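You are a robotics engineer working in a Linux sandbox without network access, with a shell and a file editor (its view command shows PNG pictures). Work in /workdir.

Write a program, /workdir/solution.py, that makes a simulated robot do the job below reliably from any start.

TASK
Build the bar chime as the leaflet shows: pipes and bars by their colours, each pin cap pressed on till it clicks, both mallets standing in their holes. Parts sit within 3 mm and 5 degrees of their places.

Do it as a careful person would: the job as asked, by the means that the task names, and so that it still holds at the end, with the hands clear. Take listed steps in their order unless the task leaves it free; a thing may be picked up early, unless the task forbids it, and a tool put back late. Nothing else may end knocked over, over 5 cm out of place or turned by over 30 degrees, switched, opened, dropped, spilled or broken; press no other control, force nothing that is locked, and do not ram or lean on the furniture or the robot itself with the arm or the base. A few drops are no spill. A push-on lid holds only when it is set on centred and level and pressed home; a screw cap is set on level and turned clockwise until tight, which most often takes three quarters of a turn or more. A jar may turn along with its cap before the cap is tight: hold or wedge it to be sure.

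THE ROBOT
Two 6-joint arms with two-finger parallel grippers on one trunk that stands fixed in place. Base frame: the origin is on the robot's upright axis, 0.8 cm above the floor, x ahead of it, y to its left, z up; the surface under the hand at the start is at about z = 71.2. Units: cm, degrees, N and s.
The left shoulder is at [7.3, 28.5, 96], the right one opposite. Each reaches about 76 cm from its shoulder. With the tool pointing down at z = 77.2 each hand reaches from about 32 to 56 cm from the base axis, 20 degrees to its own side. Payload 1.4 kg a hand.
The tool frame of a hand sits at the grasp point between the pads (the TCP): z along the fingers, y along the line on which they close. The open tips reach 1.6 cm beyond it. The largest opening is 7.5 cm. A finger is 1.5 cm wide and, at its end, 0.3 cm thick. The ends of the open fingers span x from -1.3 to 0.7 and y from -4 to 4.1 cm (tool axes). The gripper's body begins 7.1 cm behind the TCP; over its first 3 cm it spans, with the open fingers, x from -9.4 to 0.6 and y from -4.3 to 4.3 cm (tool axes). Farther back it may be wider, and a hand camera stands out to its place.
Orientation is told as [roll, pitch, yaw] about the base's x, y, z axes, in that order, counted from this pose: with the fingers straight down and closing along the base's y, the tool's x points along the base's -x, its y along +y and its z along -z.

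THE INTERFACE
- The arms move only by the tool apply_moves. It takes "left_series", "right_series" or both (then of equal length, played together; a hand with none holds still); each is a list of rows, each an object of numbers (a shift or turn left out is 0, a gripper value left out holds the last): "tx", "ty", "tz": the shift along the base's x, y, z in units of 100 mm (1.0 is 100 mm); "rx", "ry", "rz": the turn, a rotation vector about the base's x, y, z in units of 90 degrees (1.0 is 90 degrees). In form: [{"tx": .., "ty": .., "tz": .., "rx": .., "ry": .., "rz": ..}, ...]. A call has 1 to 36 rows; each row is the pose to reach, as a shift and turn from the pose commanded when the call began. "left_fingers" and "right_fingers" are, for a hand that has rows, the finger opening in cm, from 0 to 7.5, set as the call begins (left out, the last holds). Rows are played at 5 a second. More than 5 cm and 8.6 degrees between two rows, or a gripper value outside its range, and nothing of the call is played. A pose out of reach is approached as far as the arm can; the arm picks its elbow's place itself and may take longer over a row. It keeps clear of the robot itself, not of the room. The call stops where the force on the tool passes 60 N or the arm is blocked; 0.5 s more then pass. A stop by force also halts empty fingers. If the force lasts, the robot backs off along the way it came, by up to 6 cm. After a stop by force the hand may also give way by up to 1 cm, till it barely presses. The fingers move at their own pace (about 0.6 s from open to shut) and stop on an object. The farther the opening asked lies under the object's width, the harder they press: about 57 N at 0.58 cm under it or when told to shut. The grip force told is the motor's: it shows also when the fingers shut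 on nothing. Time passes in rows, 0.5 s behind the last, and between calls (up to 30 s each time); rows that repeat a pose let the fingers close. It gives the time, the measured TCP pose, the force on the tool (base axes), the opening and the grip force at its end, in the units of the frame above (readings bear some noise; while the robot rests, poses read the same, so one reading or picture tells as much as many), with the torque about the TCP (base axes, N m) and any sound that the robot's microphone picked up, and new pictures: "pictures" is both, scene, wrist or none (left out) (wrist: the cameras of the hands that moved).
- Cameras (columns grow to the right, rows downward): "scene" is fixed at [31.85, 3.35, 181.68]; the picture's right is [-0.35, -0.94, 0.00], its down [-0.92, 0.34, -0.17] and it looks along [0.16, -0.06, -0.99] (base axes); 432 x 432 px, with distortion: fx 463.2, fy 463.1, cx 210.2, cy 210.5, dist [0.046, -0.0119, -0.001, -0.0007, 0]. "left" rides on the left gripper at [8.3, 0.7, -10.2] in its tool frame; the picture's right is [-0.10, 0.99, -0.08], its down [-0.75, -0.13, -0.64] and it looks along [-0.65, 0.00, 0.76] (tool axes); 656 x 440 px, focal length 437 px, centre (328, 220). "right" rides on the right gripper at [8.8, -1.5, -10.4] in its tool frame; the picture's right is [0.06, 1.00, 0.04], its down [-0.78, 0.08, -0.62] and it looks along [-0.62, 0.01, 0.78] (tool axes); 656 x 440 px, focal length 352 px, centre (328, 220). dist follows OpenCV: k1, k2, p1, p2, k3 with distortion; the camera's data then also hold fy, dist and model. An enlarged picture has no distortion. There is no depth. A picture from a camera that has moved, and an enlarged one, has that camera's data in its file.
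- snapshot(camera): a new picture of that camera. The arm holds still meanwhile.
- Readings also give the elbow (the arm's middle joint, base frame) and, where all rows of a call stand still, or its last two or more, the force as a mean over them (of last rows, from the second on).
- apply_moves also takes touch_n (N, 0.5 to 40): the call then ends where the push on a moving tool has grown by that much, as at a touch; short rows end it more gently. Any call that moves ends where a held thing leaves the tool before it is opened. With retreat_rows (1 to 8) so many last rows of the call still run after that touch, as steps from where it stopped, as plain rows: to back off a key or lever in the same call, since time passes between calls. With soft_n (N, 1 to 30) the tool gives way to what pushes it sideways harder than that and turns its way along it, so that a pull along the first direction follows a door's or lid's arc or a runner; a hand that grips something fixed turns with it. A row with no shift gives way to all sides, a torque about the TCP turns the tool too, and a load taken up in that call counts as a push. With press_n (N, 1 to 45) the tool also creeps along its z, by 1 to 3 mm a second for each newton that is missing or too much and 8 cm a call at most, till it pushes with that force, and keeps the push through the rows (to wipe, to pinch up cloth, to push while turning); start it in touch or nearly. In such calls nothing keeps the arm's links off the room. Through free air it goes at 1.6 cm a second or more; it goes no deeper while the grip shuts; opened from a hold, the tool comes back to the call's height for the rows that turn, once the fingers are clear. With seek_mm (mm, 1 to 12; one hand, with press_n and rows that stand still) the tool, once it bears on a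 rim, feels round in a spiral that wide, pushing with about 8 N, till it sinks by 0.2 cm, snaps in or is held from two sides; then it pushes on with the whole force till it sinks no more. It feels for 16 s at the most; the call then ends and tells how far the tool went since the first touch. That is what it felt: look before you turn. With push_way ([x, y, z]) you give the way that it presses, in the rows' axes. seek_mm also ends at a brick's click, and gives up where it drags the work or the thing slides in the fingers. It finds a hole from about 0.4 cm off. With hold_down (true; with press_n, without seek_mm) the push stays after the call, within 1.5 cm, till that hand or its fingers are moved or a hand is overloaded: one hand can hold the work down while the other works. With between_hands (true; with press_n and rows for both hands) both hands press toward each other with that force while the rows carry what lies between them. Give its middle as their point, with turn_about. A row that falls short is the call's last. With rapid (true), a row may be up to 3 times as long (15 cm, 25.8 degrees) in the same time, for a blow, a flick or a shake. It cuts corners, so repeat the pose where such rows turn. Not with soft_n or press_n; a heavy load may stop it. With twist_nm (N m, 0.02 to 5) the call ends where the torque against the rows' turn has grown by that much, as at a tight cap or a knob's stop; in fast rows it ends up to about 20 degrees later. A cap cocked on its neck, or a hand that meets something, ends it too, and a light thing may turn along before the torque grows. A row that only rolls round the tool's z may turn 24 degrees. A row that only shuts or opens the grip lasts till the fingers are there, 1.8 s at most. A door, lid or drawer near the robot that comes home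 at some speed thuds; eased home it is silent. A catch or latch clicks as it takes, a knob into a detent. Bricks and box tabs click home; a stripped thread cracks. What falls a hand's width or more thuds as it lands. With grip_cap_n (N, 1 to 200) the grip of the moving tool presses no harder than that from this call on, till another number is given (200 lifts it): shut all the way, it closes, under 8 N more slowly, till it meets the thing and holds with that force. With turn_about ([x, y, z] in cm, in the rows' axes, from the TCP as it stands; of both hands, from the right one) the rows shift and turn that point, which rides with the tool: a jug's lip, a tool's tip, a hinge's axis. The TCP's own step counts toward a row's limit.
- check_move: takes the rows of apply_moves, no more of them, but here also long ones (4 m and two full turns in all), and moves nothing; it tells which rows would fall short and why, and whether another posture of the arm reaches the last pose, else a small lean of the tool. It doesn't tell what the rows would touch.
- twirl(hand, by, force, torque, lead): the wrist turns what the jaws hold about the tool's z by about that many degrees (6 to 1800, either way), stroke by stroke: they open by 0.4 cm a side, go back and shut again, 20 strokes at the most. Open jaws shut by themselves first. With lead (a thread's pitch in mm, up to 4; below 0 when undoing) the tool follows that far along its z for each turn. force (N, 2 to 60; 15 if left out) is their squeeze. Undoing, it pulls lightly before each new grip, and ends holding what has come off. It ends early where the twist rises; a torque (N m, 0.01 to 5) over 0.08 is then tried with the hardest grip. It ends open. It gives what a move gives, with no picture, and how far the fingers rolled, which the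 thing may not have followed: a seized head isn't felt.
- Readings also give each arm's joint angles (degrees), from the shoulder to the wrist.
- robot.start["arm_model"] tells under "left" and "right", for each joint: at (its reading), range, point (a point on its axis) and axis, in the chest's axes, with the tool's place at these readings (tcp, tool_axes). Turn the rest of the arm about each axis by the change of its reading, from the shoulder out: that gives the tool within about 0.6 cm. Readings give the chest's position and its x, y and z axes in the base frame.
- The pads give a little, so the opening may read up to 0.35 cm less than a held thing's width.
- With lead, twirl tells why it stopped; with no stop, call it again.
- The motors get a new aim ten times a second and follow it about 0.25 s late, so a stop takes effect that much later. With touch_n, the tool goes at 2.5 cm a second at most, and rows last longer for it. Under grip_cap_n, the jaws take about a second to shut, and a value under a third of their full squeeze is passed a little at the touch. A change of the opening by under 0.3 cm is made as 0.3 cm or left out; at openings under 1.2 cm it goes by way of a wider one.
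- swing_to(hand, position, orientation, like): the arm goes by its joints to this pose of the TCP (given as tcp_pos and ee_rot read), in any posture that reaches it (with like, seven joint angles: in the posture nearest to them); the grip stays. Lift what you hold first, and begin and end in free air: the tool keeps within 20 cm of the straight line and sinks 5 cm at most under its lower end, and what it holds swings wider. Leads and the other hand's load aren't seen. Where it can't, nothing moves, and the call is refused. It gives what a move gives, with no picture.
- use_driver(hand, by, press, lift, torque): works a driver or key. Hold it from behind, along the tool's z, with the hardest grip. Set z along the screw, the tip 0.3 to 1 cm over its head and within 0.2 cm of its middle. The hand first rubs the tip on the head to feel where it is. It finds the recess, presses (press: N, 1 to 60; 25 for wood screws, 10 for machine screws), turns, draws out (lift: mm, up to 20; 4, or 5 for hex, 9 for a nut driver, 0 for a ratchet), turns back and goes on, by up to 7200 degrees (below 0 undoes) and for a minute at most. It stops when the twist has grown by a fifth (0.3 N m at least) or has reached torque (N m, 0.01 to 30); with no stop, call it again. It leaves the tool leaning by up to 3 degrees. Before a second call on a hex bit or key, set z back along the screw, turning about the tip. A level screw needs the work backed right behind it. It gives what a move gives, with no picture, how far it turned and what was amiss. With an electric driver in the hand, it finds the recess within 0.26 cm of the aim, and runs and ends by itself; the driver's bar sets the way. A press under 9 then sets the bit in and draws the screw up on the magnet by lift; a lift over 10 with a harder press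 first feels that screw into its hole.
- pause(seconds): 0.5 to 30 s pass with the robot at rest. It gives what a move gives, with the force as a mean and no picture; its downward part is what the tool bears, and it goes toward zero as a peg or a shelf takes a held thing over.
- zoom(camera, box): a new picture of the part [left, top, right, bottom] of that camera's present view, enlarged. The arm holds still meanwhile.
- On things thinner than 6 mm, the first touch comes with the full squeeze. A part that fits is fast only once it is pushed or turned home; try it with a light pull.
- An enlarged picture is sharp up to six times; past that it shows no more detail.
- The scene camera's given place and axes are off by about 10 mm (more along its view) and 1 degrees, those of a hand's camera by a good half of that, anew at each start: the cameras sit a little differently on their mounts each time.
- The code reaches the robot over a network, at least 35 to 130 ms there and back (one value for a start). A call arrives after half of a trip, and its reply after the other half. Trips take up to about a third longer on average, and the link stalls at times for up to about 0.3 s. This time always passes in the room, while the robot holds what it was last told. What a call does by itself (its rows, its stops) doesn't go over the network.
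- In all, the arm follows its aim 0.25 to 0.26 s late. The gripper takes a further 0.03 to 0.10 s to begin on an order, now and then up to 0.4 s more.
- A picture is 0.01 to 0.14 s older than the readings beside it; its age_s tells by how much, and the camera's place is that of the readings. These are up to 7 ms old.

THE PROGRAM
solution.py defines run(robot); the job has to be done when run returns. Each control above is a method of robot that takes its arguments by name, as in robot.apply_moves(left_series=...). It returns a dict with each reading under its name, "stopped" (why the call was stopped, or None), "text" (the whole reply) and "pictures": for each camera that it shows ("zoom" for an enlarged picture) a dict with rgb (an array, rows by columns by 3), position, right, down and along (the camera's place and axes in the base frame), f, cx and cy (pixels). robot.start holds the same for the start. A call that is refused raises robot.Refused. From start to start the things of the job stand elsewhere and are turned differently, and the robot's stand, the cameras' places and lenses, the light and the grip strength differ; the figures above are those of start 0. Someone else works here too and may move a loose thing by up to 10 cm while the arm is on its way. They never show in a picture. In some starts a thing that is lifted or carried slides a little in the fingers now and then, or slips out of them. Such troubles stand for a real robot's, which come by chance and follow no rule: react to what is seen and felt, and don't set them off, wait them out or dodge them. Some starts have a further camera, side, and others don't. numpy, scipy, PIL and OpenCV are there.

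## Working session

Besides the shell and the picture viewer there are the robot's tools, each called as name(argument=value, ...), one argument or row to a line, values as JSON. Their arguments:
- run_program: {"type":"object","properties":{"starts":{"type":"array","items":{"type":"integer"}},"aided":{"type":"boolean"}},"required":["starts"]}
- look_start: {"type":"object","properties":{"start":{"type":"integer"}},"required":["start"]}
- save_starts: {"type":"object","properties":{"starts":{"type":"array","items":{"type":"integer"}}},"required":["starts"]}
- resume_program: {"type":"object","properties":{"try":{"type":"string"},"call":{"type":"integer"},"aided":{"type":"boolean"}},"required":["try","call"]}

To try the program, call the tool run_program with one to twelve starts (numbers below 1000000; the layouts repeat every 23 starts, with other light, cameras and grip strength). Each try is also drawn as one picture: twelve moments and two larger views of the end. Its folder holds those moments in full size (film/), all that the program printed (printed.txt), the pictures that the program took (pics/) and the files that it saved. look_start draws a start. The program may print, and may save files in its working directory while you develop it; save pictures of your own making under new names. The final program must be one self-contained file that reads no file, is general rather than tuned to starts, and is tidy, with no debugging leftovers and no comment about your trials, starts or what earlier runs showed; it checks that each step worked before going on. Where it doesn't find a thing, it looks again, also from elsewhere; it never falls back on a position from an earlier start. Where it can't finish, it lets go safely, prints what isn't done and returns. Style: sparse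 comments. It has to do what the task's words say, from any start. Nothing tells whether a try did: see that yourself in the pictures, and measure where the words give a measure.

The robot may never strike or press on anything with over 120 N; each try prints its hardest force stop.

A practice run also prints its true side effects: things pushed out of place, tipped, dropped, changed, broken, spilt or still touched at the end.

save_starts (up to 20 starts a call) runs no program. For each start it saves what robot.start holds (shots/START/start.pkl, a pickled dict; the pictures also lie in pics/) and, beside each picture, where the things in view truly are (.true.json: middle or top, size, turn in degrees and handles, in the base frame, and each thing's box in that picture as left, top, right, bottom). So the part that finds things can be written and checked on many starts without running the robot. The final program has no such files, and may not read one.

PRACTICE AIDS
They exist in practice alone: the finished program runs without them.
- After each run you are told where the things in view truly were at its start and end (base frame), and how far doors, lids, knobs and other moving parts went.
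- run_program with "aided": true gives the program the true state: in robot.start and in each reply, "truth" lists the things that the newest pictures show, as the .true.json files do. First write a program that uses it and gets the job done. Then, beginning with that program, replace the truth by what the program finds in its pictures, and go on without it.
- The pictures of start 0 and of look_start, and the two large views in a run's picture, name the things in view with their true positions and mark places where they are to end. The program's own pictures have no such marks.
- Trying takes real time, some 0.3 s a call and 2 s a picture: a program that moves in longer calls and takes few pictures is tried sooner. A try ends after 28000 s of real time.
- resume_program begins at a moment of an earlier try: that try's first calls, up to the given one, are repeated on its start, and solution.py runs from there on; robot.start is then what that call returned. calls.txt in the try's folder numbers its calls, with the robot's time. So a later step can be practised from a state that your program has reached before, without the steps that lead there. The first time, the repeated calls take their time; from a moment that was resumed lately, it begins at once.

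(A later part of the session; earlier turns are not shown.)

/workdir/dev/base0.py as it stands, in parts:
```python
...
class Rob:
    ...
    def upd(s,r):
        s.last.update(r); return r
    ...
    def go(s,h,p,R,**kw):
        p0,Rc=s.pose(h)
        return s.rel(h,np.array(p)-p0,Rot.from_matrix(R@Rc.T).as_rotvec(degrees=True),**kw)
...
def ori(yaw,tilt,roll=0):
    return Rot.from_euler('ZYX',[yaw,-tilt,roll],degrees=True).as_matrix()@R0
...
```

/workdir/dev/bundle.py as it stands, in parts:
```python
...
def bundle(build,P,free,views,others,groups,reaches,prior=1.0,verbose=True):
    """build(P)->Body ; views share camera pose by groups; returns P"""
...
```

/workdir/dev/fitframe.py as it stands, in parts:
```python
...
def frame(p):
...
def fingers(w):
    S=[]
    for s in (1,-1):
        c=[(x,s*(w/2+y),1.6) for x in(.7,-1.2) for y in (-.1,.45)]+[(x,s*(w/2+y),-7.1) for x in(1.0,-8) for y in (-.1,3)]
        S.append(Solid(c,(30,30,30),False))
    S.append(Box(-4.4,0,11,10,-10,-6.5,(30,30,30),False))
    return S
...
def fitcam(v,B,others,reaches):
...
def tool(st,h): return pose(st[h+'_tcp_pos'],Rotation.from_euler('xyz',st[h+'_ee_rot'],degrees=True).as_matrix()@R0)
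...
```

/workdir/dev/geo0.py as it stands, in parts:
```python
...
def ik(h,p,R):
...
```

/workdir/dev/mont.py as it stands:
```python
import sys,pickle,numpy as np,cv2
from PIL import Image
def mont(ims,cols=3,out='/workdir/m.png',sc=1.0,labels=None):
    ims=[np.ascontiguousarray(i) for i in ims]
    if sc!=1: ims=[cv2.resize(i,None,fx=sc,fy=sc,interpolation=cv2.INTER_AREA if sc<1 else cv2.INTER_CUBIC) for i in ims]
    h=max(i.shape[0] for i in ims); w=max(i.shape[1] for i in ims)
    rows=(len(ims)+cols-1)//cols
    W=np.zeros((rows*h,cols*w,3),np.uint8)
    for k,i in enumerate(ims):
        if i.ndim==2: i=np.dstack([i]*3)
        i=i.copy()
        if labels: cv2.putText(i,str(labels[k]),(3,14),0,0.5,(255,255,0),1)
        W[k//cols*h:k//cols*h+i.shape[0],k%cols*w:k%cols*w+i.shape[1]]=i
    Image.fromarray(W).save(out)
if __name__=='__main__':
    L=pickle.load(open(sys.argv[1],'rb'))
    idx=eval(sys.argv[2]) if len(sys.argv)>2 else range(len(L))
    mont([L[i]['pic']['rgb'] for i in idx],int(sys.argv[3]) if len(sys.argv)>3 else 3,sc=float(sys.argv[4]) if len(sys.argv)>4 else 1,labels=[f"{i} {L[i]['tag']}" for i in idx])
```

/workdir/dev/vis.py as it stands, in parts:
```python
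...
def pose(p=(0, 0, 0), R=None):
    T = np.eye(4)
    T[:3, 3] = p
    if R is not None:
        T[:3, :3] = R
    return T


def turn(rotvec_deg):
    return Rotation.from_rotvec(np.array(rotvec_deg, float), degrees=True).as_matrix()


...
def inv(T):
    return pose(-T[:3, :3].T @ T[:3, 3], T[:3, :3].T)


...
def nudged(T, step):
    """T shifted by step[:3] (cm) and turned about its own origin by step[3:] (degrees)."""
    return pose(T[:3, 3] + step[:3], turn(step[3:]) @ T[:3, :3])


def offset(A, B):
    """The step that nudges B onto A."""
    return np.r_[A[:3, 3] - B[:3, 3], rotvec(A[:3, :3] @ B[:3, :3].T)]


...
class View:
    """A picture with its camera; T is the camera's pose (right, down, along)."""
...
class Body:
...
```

View /workdir/m.png

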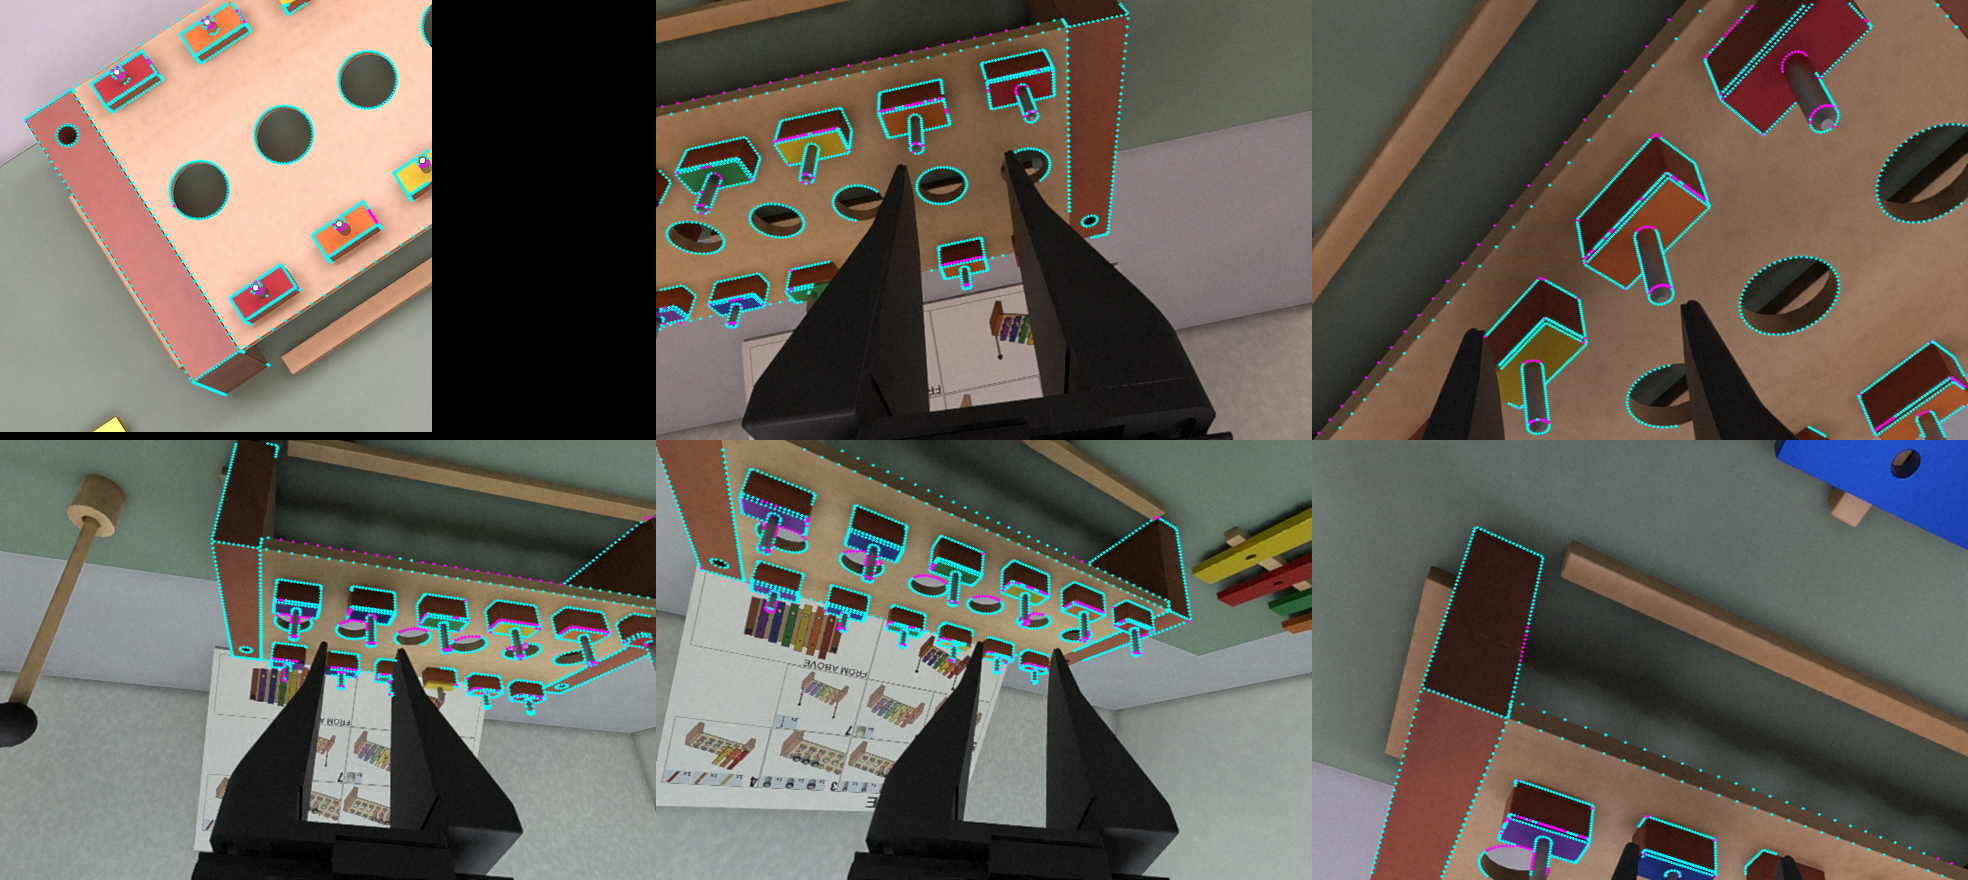

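```bash
cd /workdir/dev
cat > t4.py <<'E'
from fitframe import *; from geo0 import ik
from scipy.optimize import least_squares
L=pickle.load(open('../runs/005_start0/log.pkl','rb')); po=pickle.load(open('poses5.pkl','rb')); P=pickle.load(open('P.pkl','rb')); P['tip']=.11;P['ch']=.2
B=Body(frame(P),pose((55.7,4.5,80.8),turn((0,0,13))))
D={'left':[],'right':[]}
for i,e in enumerate(L):
    if e['cam']=='scene' or e['box']: continue
    v=View(e['pic']); v.T=po[i]; Tt=tool(e['state'],e['cam']); X=inv(v.told)@Tt; F=fingers(3)
    fitcam(v,B,lambda v:[Body(F,v.T@X)],(6,3,2,2))
    D[e['cam']].append((e['tag'],v.T,v.told,Tt,e['state'][e['cam']+'_force']))
pickle.dump(D,open('D5.pkl','wb'))
E
python3 t4.py; cat > t5.py <<'E'
from fitframe import *; from geo0 import ik
from scipy.optimize import least_squares
D=pickle.load(open('D5.pkl','rb'))
def fk(h,q):
    sg=1 if h=='left' else -1
    T=pose((6,30*sg,96),turn((0,0,-sg*q[0])))@pose((2,0,0),turn((0,q[1],0)))@pose((0,0,26.4),turn((0,q[2]-90,0)))@pose((24.5,0,6),turn((0,q[3],0)))@pose((7.4,0,0),turn((0,0,sg*(q[4]-90))))@pose((0,0,0),turn((-sg*q[5],0,0)))@pose((16.63,0,-4.4),turn((0,90,0)))
    return T
Q={};X={}
for h in D:
    Xs=[inv(d[3])@d[2] for d in D[h]]; X[h]=nudged(Xs[0],np.mean([offset(x,Xs[0]) for x in Xs],0))
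    print(h,np.std([offset(x,Xs[0]) for x in Xs],0))
    Q[h]=[np.delete(ik(h,(d[2]@inv(X[h]))[:3,3],(d[2]@inv(X[h]))[:3,:3]),2) for d in D[h]]
def res(x,full=False):
    W=nudged(pose((55.7,4.5,80.8)),np.r_[x[:3],0,0,x[3]])@inv(pose((55.7,4.5,80.8))); out=[]
    for k,h in enumerate(D):
        y=x[4+12*k:16+12*k]
        for d,q in list(zip(D[h],Q[h]))[:None if full else 6]:
            Xc=nudged(X[h],y[6:])
            Tt=W@d[1]@inv(Xc)
            out.append(offset(Tt,fk(h,q+y[:6])))
            if full: print(h[0],d[0].ljust(12),'raw',offset(Tt,fk(h,q)),'res',out[-1][:3],'dq',np.delete(ik(h,Tt[:3,3],Tt[:3,:3]),2)-q)
    return np.r_[(np.array(out)/[.1,.1,.1,.2,.2,.2]).ravel(),x[4:]/np.tile([1.5]*6+[.3]*3+[.4]*3,2),(x[2]+.46)/.05]
r=least_squares(res,np.zeros(28)); print(r.x[:4],'\n',r.x[4:].reshape(2,-1)); res(r.x,True)
E
python3 t5.py
```

```text
left [0.02 0.02 0.02 0.03 0.04 0.03]
right [0.03 0.03 0.02 0.03 0.04 0.03]
[-0.24  2.09 -0.46  0.88] 
 [[ 0.41 -0.15  0.71 -0.98  3.17  0.27 -0.37 -0.11  0.13 -0.41 -0.37  0.01]
 [-0.01  0.08  0.4  -1.59 -1.81 -0.86  0.43 -0.09 -0.5   0.47 -0.34 -0.04]]
l view         raw [ 0.43  0.58 -0.24  2.62 -1.9   0.12] res [ 0.08  0.05 -0.  ] dq [ 0.28 -0.25  0.84 -1.22  3.18  0.37]
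l view         raw [ 0.26  0.42 -0.21  2.63 -1.63  0.48] res [-0.06 -0.09 -0.04] dq [ 0.58 -0.11  0.75 -0.99  3.25  0.23]
l view         raw [ 0.32  0.43 -0.24  2.68 -1.64  0.09] res [-0.02 -0.06  0.03] dq [ 0.47 -0.27  0.86 -1.11  3.13  0.3 ]
l view         raw [ 0.42  0.45 -0.16  2.33 -1.98  0.61] res [ 0.01  0.04 -0.06] dq [ 0.38  0.    0.58 -0.87  3.19  0.24]
l view         raw [ 0.22  0.46 -0.09  2.89 -1.3   0.17] res [-0.06 -0.08  0.03] dq [ 0.53 -0.29  0.91 -1.06  3.2   0.36]
l view         raw [ 0.39  0.59 -0.15  2.63 -1.69  0.49] res [0.05 0.12 0.03] dq [ 0.27 -0.11  0.58 -0.83  3.19  0.21]
r view         raw [ 0.25  0.67 -0.18  2.16 -0.11  0.64] res [0.08 0.02 0.12] dq [-0.04  0.14 -0.02 -1.38 -1.77 -0.66]
r view         raw [ 0.15  0.74 -0.19  1.96 -0.36  1.47] res [-0.07  0.11 -0.01] dq [ 0.14 -0.04  0.61 -1.77 -1.86 -0.88]
r view         raw [ 0.06  0.69 -0.11  1.63 -0.22  1.57] res [-0.08  0.06  0.01] dq [ 0.11 -0.01  0.52 -1.63 -1.76 -0.8 ]
r view         raw [ 0.1   0.51 -0.14  1.41 -0.08  1.65] res [ 0.04 -0.11 -0.08] dq [-0.12  0.2   0.29 -1.42 -1.8  -0.99]
r view         raw [ 0.36  0.75 -0.26  2.14 -0.55  1.11] res [ 0.01  0.04 -0.02] dq [ 0.02 -0.66  1.92 -2.53 -1.82 -0.87]
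r view         raw [ 0.19  0.54 -0.21  1.9  -0.11  1.24] res [ 0.02 -0.1  -0.02] dq [-0.13  0.02  0.55 -1.64 -1.87 -0.91]
r step 0 0.1   raw [ 0.17  0.57 -0.17  1.93 -0.14  1.25] res [ 0.   -0.07  0.02] dq [-0.1  -0.03  0.55 -1.63 -1.87 -0.87]
r step 0 0.1   raw [ 0.18  0.6  -0.19  1.92 -0.1   1.29] res [ 0.   -0.04 -0.01] dq [-0.07  0.09  0.39 -1.55 -1.89 -0.87]
r step 0 0.3   raw [ 0.14  0.65 -0.13  1.96 -0.22  1.34] res [-0.04  0.01  0.05] dq [ 0.   -0.11  0.63 -1.71 -1.86 -0.86]
r step 0 0.5   raw [ 0.07  0.78 -0.13  1.91 -0.19  1.49] res [-0.11  0.14  0.05] dq [ 0.18 -0.03  0.47 -1.58 -1.83 -0.84]
r step 0 -0.1  raw [ 0.09  0.74 -0.15  1.91 -0.18  1.47] res [-0.09  0.1   0.03] dq [ 0.13 -0.03  0.53 -1.63 -1.84 -0.86]
r step 0 -0.1  raw [ 0.1   0.7  -0.19  1.89 -0.09  1.37] res [-0.08  0.05 -0.  ] dq [ 0.07  0.06  0.42 -1.53 -1.85 -0.83]
r step 0 -0.3  raw [ 0.18  0.61 -0.2   1.88 -0.09  1.29] res [ 0.   -0.04 -0.01] dq [-0.05  0.13  0.33 -1.5  -1.85 -0.89]
r step 0 -0.5  raw [ 0.22  0.55 -0.17  1.95 -0.16  1.25] res [ 0.05 -0.09  0.02] dq [-0.14  0.03  0.44 -1.61 -1.88 -0.93]
r step 0 -0.5  raw [ 0.18  0.56 -0.18  1.88 -0.05  1.22] res [ 0.01 -0.08  0.  ] dq [-0.11  0.1   0.34 -1.46 -1.86 -0.86]
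r step 0 0.5   raw [ 0.18  0.56 -0.1   1.98 -0.15  1.28] res [ 0.01 -0.08  0.08] dq [-0.12 -0.1   0.53 -1.59 -1.92 -0.9 ]
r step 1 0.1   raw [ 0.15  0.68 -0.15  1.92 -0.13  1.38] res [-0.02  0.03  0.03] dq [ 0.02  0.09  0.3  -1.5  -1.88 -0.88]
r step 1 0.1   raw [ 0.16  0.62 -0.13  1.92 -0.15  1.31] res [-0.01 -0.02  0.05] dq [-0.04  0.01  0.41 -1.54 -1.87 -0.87]
r step 1 0.3   raw [ 0.2   0.56 -0.13  1.97 -0.15  1.28] res [ 0.03 -0.08  0.06] dq [-0.13 -0.03  0.47 -1.59 -1.91 -0.92]
r step 1 0.5   raw [ 0.18  0.59 -0.17  1.92 -0.1   1.26] res [ 0.02 -0.06  0.01] dq [-0.09  0.04  0.44 -1.59 -1.88 -0.87]
r step 1 -0.1  raw [ 0.19  0.59 -0.18  1.96 -0.17  1.3 ] res [ 0.02 -0.06  0.  ] dq [-0.1  -0.05  0.64 -1.77 -1.89 -0.91]
r step 1 -0.1  raw [ 0.15  0.67 -0.21  1.92 -0.12  1.35] res [-0.02  0.03 -0.03] dq [ 0.01  0.09  0.44 -1.64 -1.86 -0.86]
r step 1 -0.3  raw [ 0.07  0.73 -0.2   1.88 -0.04  1.4 ] res [-0.09  0.09 -0.01] dq [ 0.12  0.11  0.36 -1.5  -1.84 -0.81]
r step 1 -0.5  raw [ 0.05  0.73 -0.18  1.88 -0.08  1.44] res [-0.12  0.09  0.01] dq [ 0.14  0.02  0.49 -1.55 -1.83 -0.84]
r step 1 -0.5  raw [ 0.07  0.75 -0.18  1.9  -0.18  1.41] res [-0.1   0.11  0.01] dq [ 0.16 -0.02  0.54 -1.66 -1.79 -0.8 ]
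r step 1 0.5   raw [ 0.22  0.54 -0.2   1.89 -0.11  1.22] res [ 0.04 -0.1  -0.02] dq [-0.15  0.1   0.4  -1.57 -1.87 -0.89]
r step 2 0.1   raw [ 0.21  0.54 -0.19  1.94 -0.17  1.23] res [ 0.04 -0.1  -0.01] dq [-0.15 -0.02  0.59 -1.71 -1.87 -0.89]
r step 2 0.1   raw [ 0.19  0.54 -0.17  1.91 -0.14  1.21] res [ 0.02 -0.1   0.02] dq [-0.13 -0.03  0.55 -1.62 -1.86 -0.86]
r step 2 0.3   raw [ 0.19  0.56 -0.16  1.91 -0.2   1.22] res [ 0.01 -0.09  0.03] dq [-0.1  -0.09  0.65 -1.71 -1.82 -0.85]
r step 2 0.5   raw [ 0.19  0.52 -0.19  1.89 -0.15  1.21] res [ 0.01 -0.12 -0.  ] dq [-0.14 -0.08  0.67 -1.7  -1.83 -0.89]
r step 2 -0.1  raw [ 0.21  0.54 -0.18  1.91 -0.16  1.23] res [ 0.03 -0.1   0.01] dq [-0.13 -0.03  0.57 -1.67 -1.84 -0.89]
r step 2 -0.1  raw [ 0.18  0.58 -0.17  1.91 -0.17  1.26] res [ 0.   -0.06  0.02] dq [-0.08 -0.04  0.57 -1.66 -1.84 -0.87]
r step 2 -0.3  raw [ 0.18  0.58 -0.13  1.89 -0.22  1.27] res [ 0.01 -0.06  0.05] dq [-0.07 -0.07  0.55 -1.64 -1.8  -0.87]
r step 2 -0.5  raw [ 0.17  0.63 -0.19  1.9  -0.11  1.3 ] res [-0.01 -0.01 -0.01] dq [-0.03  0.1   0.37 -1.55 -1.86 -0.86]
r step 2 -0.5  raw [ 0.12  0.66 -0.15  1.89 -0.11  1.35] res [-0.05  0.02  0.03] dq [ 0.03  0.03  0.4  -1.51 -1.85 -0.84]
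r step 2 0.5   raw [ 0.19  0.59 -0.18  1.9  -0.09  1.25] res [ 0.03 -0.05  0.  ] dq [-0.09  0.13  0.28 -1.48 -1.87 -0.87]
```

```bash
cd /workdir
cat > dev/arm0.py <<'E'
def fk(h,q):
    sg=1 if h=='left' else -1
    return pose((6,30*sg,96),turn((0,0,-sg*q[0])))@pose((2,0,0),turn((0,q[1],0)))@pose((0,0,26.4),turn((0,q[2]-90,0)))@pose((24.5,0,6),turn((0,q[3],0)))@pose((7.4,0,0),turn((0,0,sg*(q[4]-90))))@pose((0,0,0),turn((-sg*q[5],0,0)))@pose((16.63,0,-4.4),turn((0,90,0)))
def ik6(h,T): return np.delete(ik(h,T[:3,3],T[:3,:3]),2)
class A:
    def __init__(s,b,h):
        s.b=b;s.h=h; s.cmd=pose(*b.pose(h))
    def T(s): return pose(*s.b.pose(s.h))
    def q(s): return ik6(s.h,s.T())
    def play(s,Ts,**kw):
        rows=[dict(zip(('tx','ty','tz','rx','ry','rz'),map(float,offset(T,s.cmd)/[10,10,10,90,90,90]))) for T in Ts]
        r=s.b.upd(s.b.r.apply_moves(**{s.h+'_series':rows},**kw)); s.cmd=Ts[-1]; return r
    def line(s,T,v=3,hold=0,**kw):
        d=offset(T,s.cmd); n=int(max(1,np.ceil(np.linalg.norm(d[:3])/v),np.ceil(np.linalg.norm(d[3:])/6)))
        return s.play([nudged(s.cmd,d*(i+1)/n) for i in range(n)]+[T]*hold,**kw)
    def joints(s,qs,**kw): return s.play([fk(s.h,q) for q in qs],**kw)
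    def lag(s): return s.q()-ik6(s.h,s.cmd)
E
cat dev/base0.py dev/geo0.py dev/vis.py dev/arm0.py - > solution.py <<'E'
def run(robot):
    np.set_printoptions(precision=2,suppress=True,linewidth=170,floatmode='fixed',sign=' ')
    b=Rob(robot); b.go('left',(22,30,100),ori(0,15))
    a=A(b,'right'); rng=np.random.default_rng(0)
    T0=pose((46,-6,92),ori(35,15)); a.line(T0)
    def sh(t): print(t.ljust(10),b.last['time_s'],a.lag(),offset(a.T(),a.cmd)[:3],b.last['right_force'])
    sh('arrive')
    for t in (0.5,0.5,0.5,1,1,2,4): b.upd(robot.pause(seconds=t)); sh('pause')
    for t in range(4): a.play([a.cmd]*3); sh('hold')
    q0=ik6('right',T0)
    for k in list(range(1,9))+list(range(7,-5,-1)):
        a.joints([q0+0.15*k*np.array([1,1,-1,1,1,1])]); sh(f'ramp{k}')
    for name in ('plain','dither','dither2','down','wait'):
        E=[];Q=[]
        for i in range(10):
            T=nudged(T0,np.r_[rng.uniform(-.5,.5,3),0,0,0]); q=ik6('right',T)
            if name=='plain': a.line(T)
            if name=='wait': a.line(T,hold=15)
            if name=='dither': a.joints([q+(-1)**k*(1-k/10)*np.array([1,.8,-1.5,1.5,1.5,1.5]) for k in range(11)])
            if name=='dither2': a.joints([q+(-1)**(k//2)*(1-(k//2)/7)*np.array([.6,.5,-1,1,1,1]) for k in range(15)])
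            if name=='down': a.line(nudged(T,np.r_[0,0,2,0,0,0]));a.line(T,v=.3)
            E.append(offset(a.T(),T)[:3]);Q.append(a.lag())
        print(name,np.mean(E,0),np.std(E,0),np.mean(Q,0),np.std(Q,0))
E
```

```text
(no output)
```

run_program(
  starts=[0],
)

```text
start 0: the program ran to its end; ended at 177 s after 93 calls; force stops 0; side effects: none; picture: runs/006_start0/film.png
truly, at the start (base frame, cm): red collared pipe middle [51.0, -21.6, 76.2], turned 129.0 degrees; red tone bar middle [36.2, 27.7, 73.9], turned -77.0 degrees; orange collared pipe middle [44.9, -17.2, 75.8], turned 15.0 degrees; orange tone bar middle [33.6, 38.5, 73.9], turned -77.0 degrees; yellow collared pipe middle [52.0, -26.5, 75.4], turned -105.0 degrees; yellow tone bar middle [37.5, 22.3, 73.9], turned -77.0 degrees; green collared pipe middle [44.3, -24.9, 74.9], turned 45.0 degrees; green tone bar middle [34.9, 33.1, 73.9], turned -77.0 degrees; blue collared pipe middle [57.3, -32.7, 74.7], turned -78.0 degrees; blue tone bar middle [41.0, 1.9, 73.9], turned -164.0 degrees; purple collared pipe middle [48.1, -32.6, 74.3], turned 22.0 degrees; purple tone bar middle [36.0, 1.3, 73.9], turned -167.0 degrees; chime mallet middle [59.6, -17.4, 81.2], turned -77.0 degrees; chime mallet middle [61.6, -26.0, 81.2], turned -77.0 degrees; pin cap middle [33.4, -15.8, 71.9], turned 47.0 degrees; pin cap middle [41.0, -18.4, 73.2], turned -14.0 degrees
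truly, at the end (base frame, cm): red collared pipe middle [51.0, -21.6, 76.2], turned 129.0 degrees; red tone bar middle [36.2, 27.7, 73.9], turned -77.0 degrees; orange collared pipe middle [44.9, -17.2, 75.8], turned 15.0 degrees; orange tone bar middle [33.6, 38.5, 73.9], turned -77.0 degrees; yellow collared pipe middle [52.0, -26.5, 75.4], turned -105.0 degrees; yellow tone bar middle [37.5, 22.3, 73.9], turned -77.0 degrees; green collared pipe middle [44.3, -24.9, 74.9], turned 45.0 degrees; green tone bar middle [34.9, 33.1, 73.9], turned -77.0 degrees; blue collared pipe middle [57.3, -32.7, 74.7], turned -78.0 degrees; blue tone bar middle [41.0, 1.9, 73.9], turned -164.0 degrees; purple collared pipe middle [48.1, -32.6, 74.3], turned 22.0 degrees; purple tone bar middle [36.0, 1.3, 73.9], turned -167.0 degrees; chime mallet middle [59.6, -17.4, 81.2], turned -77.0 degrees; chime mallet middle [61.6, -26.0, 81.2], turned -77.0 degrees; pin cap middle [33.4, -15.8, 71.9], turned 47.0 degrees; pin cap middle [41.0, -18.4, 73.2], turned -14.0 degrees
9  0.08 -0.04] [-0.13 -0.24  0.08] [-2.6, -1.1, -0.8]
ramp1      24.5 [-0.29 -0.73  1.07 -0.60 -0.07 -0.19] [-0.00 -0.27  0.08] [-1.8, -1.4, 0.3]
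ramp2      25.2 [-0.17 -0.34  0.17 -0.06  0.04 -0.18] [ 0.06 -0.15  0.18] [-1.7, -1.9, -0.1]
ramp3      26.0 [-0.09 -0.47  0.27 -0.18 -0.08 -0.20] [ 0.03 -0.06  0.24] [0.3, -0.7, 0.2]
ramp4      26.8 [-0.05 -0.60  0.99 -0.42 -0.07 -0.27] [-0.14 -0.13  0.01] [-6.8, -5.6, -3.5]
ramp5      27.6 [-0.23 -0.85  1.11 -0.54 -0.21 -0.36] [-0.06 -0.22  0.15] [-2.0, -0.3, -0.5]
ramp6      28.4 [-0.10 -0.43  0.44 -0.25 -0.23 -0.42] [-0.01 -0.06  0.13] [-3.4, -2.4, -1.4]
ramp7      29.2 [-0.24 -0.38  0.22 -0.32 -0.38 -0.57] [ 0.14 -0.07  0.20] [5.6, 3.0, 1.1]
ramp8      30.0 [-0.31 -0.46  0.28 -0.27 -0.30 -0.25] [ 0.12 -0.14  0.23] [-0.3, -0.3, -0.9]
ramp7      30.8 [-0.13 -0.32  0.24 -0.22 -0.07 -0.17] [ 0.07 -0.07  0.14] [-3.7, -2.8, -1.3]
ramp6      31.6 [-0.01 -0.17  0.19 -0.27  0.09  0.05] [ 0.06 -0.00  0.05] [1.3, 0.9, 1.5]
ramp5      32.4 [ 0.07  0.09 -0.31  0.12  0.22  0.13] [ 0.06  0.04  0.07] [-1.6, -1.4, 0.2]
ramp4      33.1 [ 0.16  0.37 -0.88  0.56  0.36  0.22] [ 0.06  0.09  0.11] [0.3, -0.5, 0.0]
ramp3      33.9 [ 0.07  0.08  0.18 -0.25  0.29  0.33] [ 0.02  0.01 -0.14] [0.9, 1.6, 0.6]
ramp2      34.8 [ 0.19  0.24  0.09 -0.07  0.41  0.36] [-0.06  0.04 -0.23] [-5.6, -3.2, -2.5]
ramp1      35.6 [ 0.08  0.43 -0.18  0.17  0.22 -0.04] [-0.02 -0.02 -0.26] [0.1, 0.5, -0.2]
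ramp0      36.4 [ 0.21  0.53 -0.42  0.47  0.37  0.10] [-0.09  0.03 -0.23] [0.7, 0.1, -0.3]
ramp-1     37.2 [ 0.04  0.43 -0.25  0.08 -0.04  0.14] [ 0.00  0.07 -0.22] [1.1, 2.1, 0.3]
ramp-2     38.0 [ 0.08  0.57 -0.44  0.29  0.08  0.19] [-0.01  0.06 -0.24] [2.1, 0.6, 0.4]
ramp-3     38.8 [ 0.22  0.70 -0.62  0.48  0.22  0.33] [-0.07  0.12 -0.27] [-0.7, -0.2, -0.5]
ramp-4     39.7 [ 0.26  0.86 -0.94  0.89  0.45  0.36] [-0.10  0.06 -0.25] [-7.4, -3.2, -2.2]
plain [ 0.00 -0.04 -0.12] [ 0.10  0.08  0.26] [-0.08  0.10  0.09 -0.06 -0.10  0.00] [ 0.12  0.41  0.32  0.19  0.08  0.13]
dither [ 0.00 -0.01  0.03] [ 0.08  0.05  0.12] [ 0.00 -0.07  0.05 -0.03  0.04 -0.01] [ 0.07  0.21  0.35  0.19  0.11  0.09]
dither2 [-0.00  0.02 -0.04] [ 0.05  0.04  0.11] [ 0.03  0.13 -0.14  0.10  0.04  0.01] [ 0.04  0.15  0.31  0.24  0.14  0.08]
down [ 0.01 -0.01 -0.07] [ 0.06  0.06  0.11] [-0.08  0.10 -0.01 -0.02 -0.17 -0.02] [ 0.08  0.18  0.32  0.16  0.08  0.10]
wait [ 0.05  0.06  0.00] [ 0.10  0.12  0.19] [ 0.01 -0.03  0.06 -0.23 -0.04  0.08] [ 0.18  0.29  0.35  0.23  0.08  0.16]
```

```bash
cd /workdir; head -22 $(ls -d runs/* | tail -1)/printed.txt
```

```text
arrive     5.4 [-0.10 -0.70  1.05 -0.36  0.20  0.00] [-0.13 -0.24  0.06] [-4.3, -3.2, -0.6]
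pause      6.4 [-0.14 -0.81  1.20 -0.49  0.08 -0.04] [-0.13 -0.24  0.08] [-2.4, -1.4, -0.7]
pause      7.5 [-0.14 -0.81  1.20 -0.49  0.08 -0.04] [-0.13 -0.24  0.08] [-1.6, -1.1, -0.1]
pause      8.6 [-0.14 -0.81  1.20 -0.49  0.08 -0.04] [-0.13 -0.24  0.08] [-2.6, -1.3, -0.3]
pause      10.2 [-0.14 -0.81  1.20 -0.49  0.08 -0.04] [-0.13 -0.24  0.08] [-2.0, -0.6, -0.5]
pause      11.8 [-0.14 -0.81  1.20 -0.49  0.08 -0.04] [-0.13 -0.24  0.08] [-2.1, -1.7, -1.6]
pause      14.3 [-0.14 -0.81  1.20 -0.49  0.08 -0.04] [-0.13 -0.24  0.08] [-2.3, -2.3, -1.7]
pause      18.9 [-0.14 -0.81  1.20 -0.49  0.08 -0.04] [-0.13 -0.24  0.08] [-1.5, -0.6, -0.5]
hold       20.1 [-0.14 -0.81  1.20 -0.49  0.08 -0.04] [-0.13 -0.24  0.08] [-1.4, -1.3, -0.1]
hold       21.3 [-0.14 -0.81  1.20 -0.49  0.08 -0.04] [-0.13 -0.24  0.08] [-1.6, -1.4, -0.4]
hold       22.5 [-0.14 -0.81  1.20 -0.49  0.08 -0.04] [-0.13 -0.24  0.08] [-2.4, -1.2, 0.0]
hold       23.7 [-0.14 -0.81  1.20 -0.49  0.08 -0.04] [-0.13 -0.24  0.08] [-2.6, -1.1, -0.8]
ramp1      24.5 [-0.29 -0.73  1.07 -0.60 -0.07 -0.19] [-0.00 -0.27  0.08] [-1.8, -1.4, 0.3]
ramp2      25.2 [-0.17 -0.34  0.17 -0.06  0.04 -0.18] [ 0.06 -0.15  0.18] [-1.7, -1.9, -0.1]
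ramp3      26.0 [-0.09 -0.47  0.27 -0.18 -0.08 -0.20] [ 0.03 -0.06  0.24] [0.3, -0.7, 0.2]
ramp4      26.8 [-0.05 -0.60  0.99 -0.42 -0.07 -0.27] [-0.14 -0.13  0.01] [-6.8, -5.6, -3.5]
ramp5      27.6 [-0.23 -0.85  1.11 -0.54 -0.21 -0.36] [-0.06 -0.22  0.15] [-2.0, -0.3, -0.5]
ramp6      28.4 [-0.10 -0.43  0.44 -0.25 -0.23 -0.42] [-0.01 -0.06  0.13] [-3.4, -2.4, -1.4]
ramp7      29.2 [-0.24 -0.38  0.22 -0.32 -0.38 -0.57] [ 0.14 -0.07  0.20] [5.6, 3.0, 1.1]
ramp8      30.0 [-0.31 -0.46  0.28 -0.27 -0.30 -0.25] [ 0.12 -0.14  0.23] [-0.3, -0.3, -0.9]
ramp7      30.8 [-0.13 -0.32  0.24 -0.22 -0.07 -0.17] [ 0.07 -0.07  0.14] [-3.7, -2.8, -1.3]
ramp6      31.6 [-0.01 -0.17  0.19 -0.27  0.09  0.05] [ 0.06 -0.00  0.05] [1.3, 0.9, 1.5]
```

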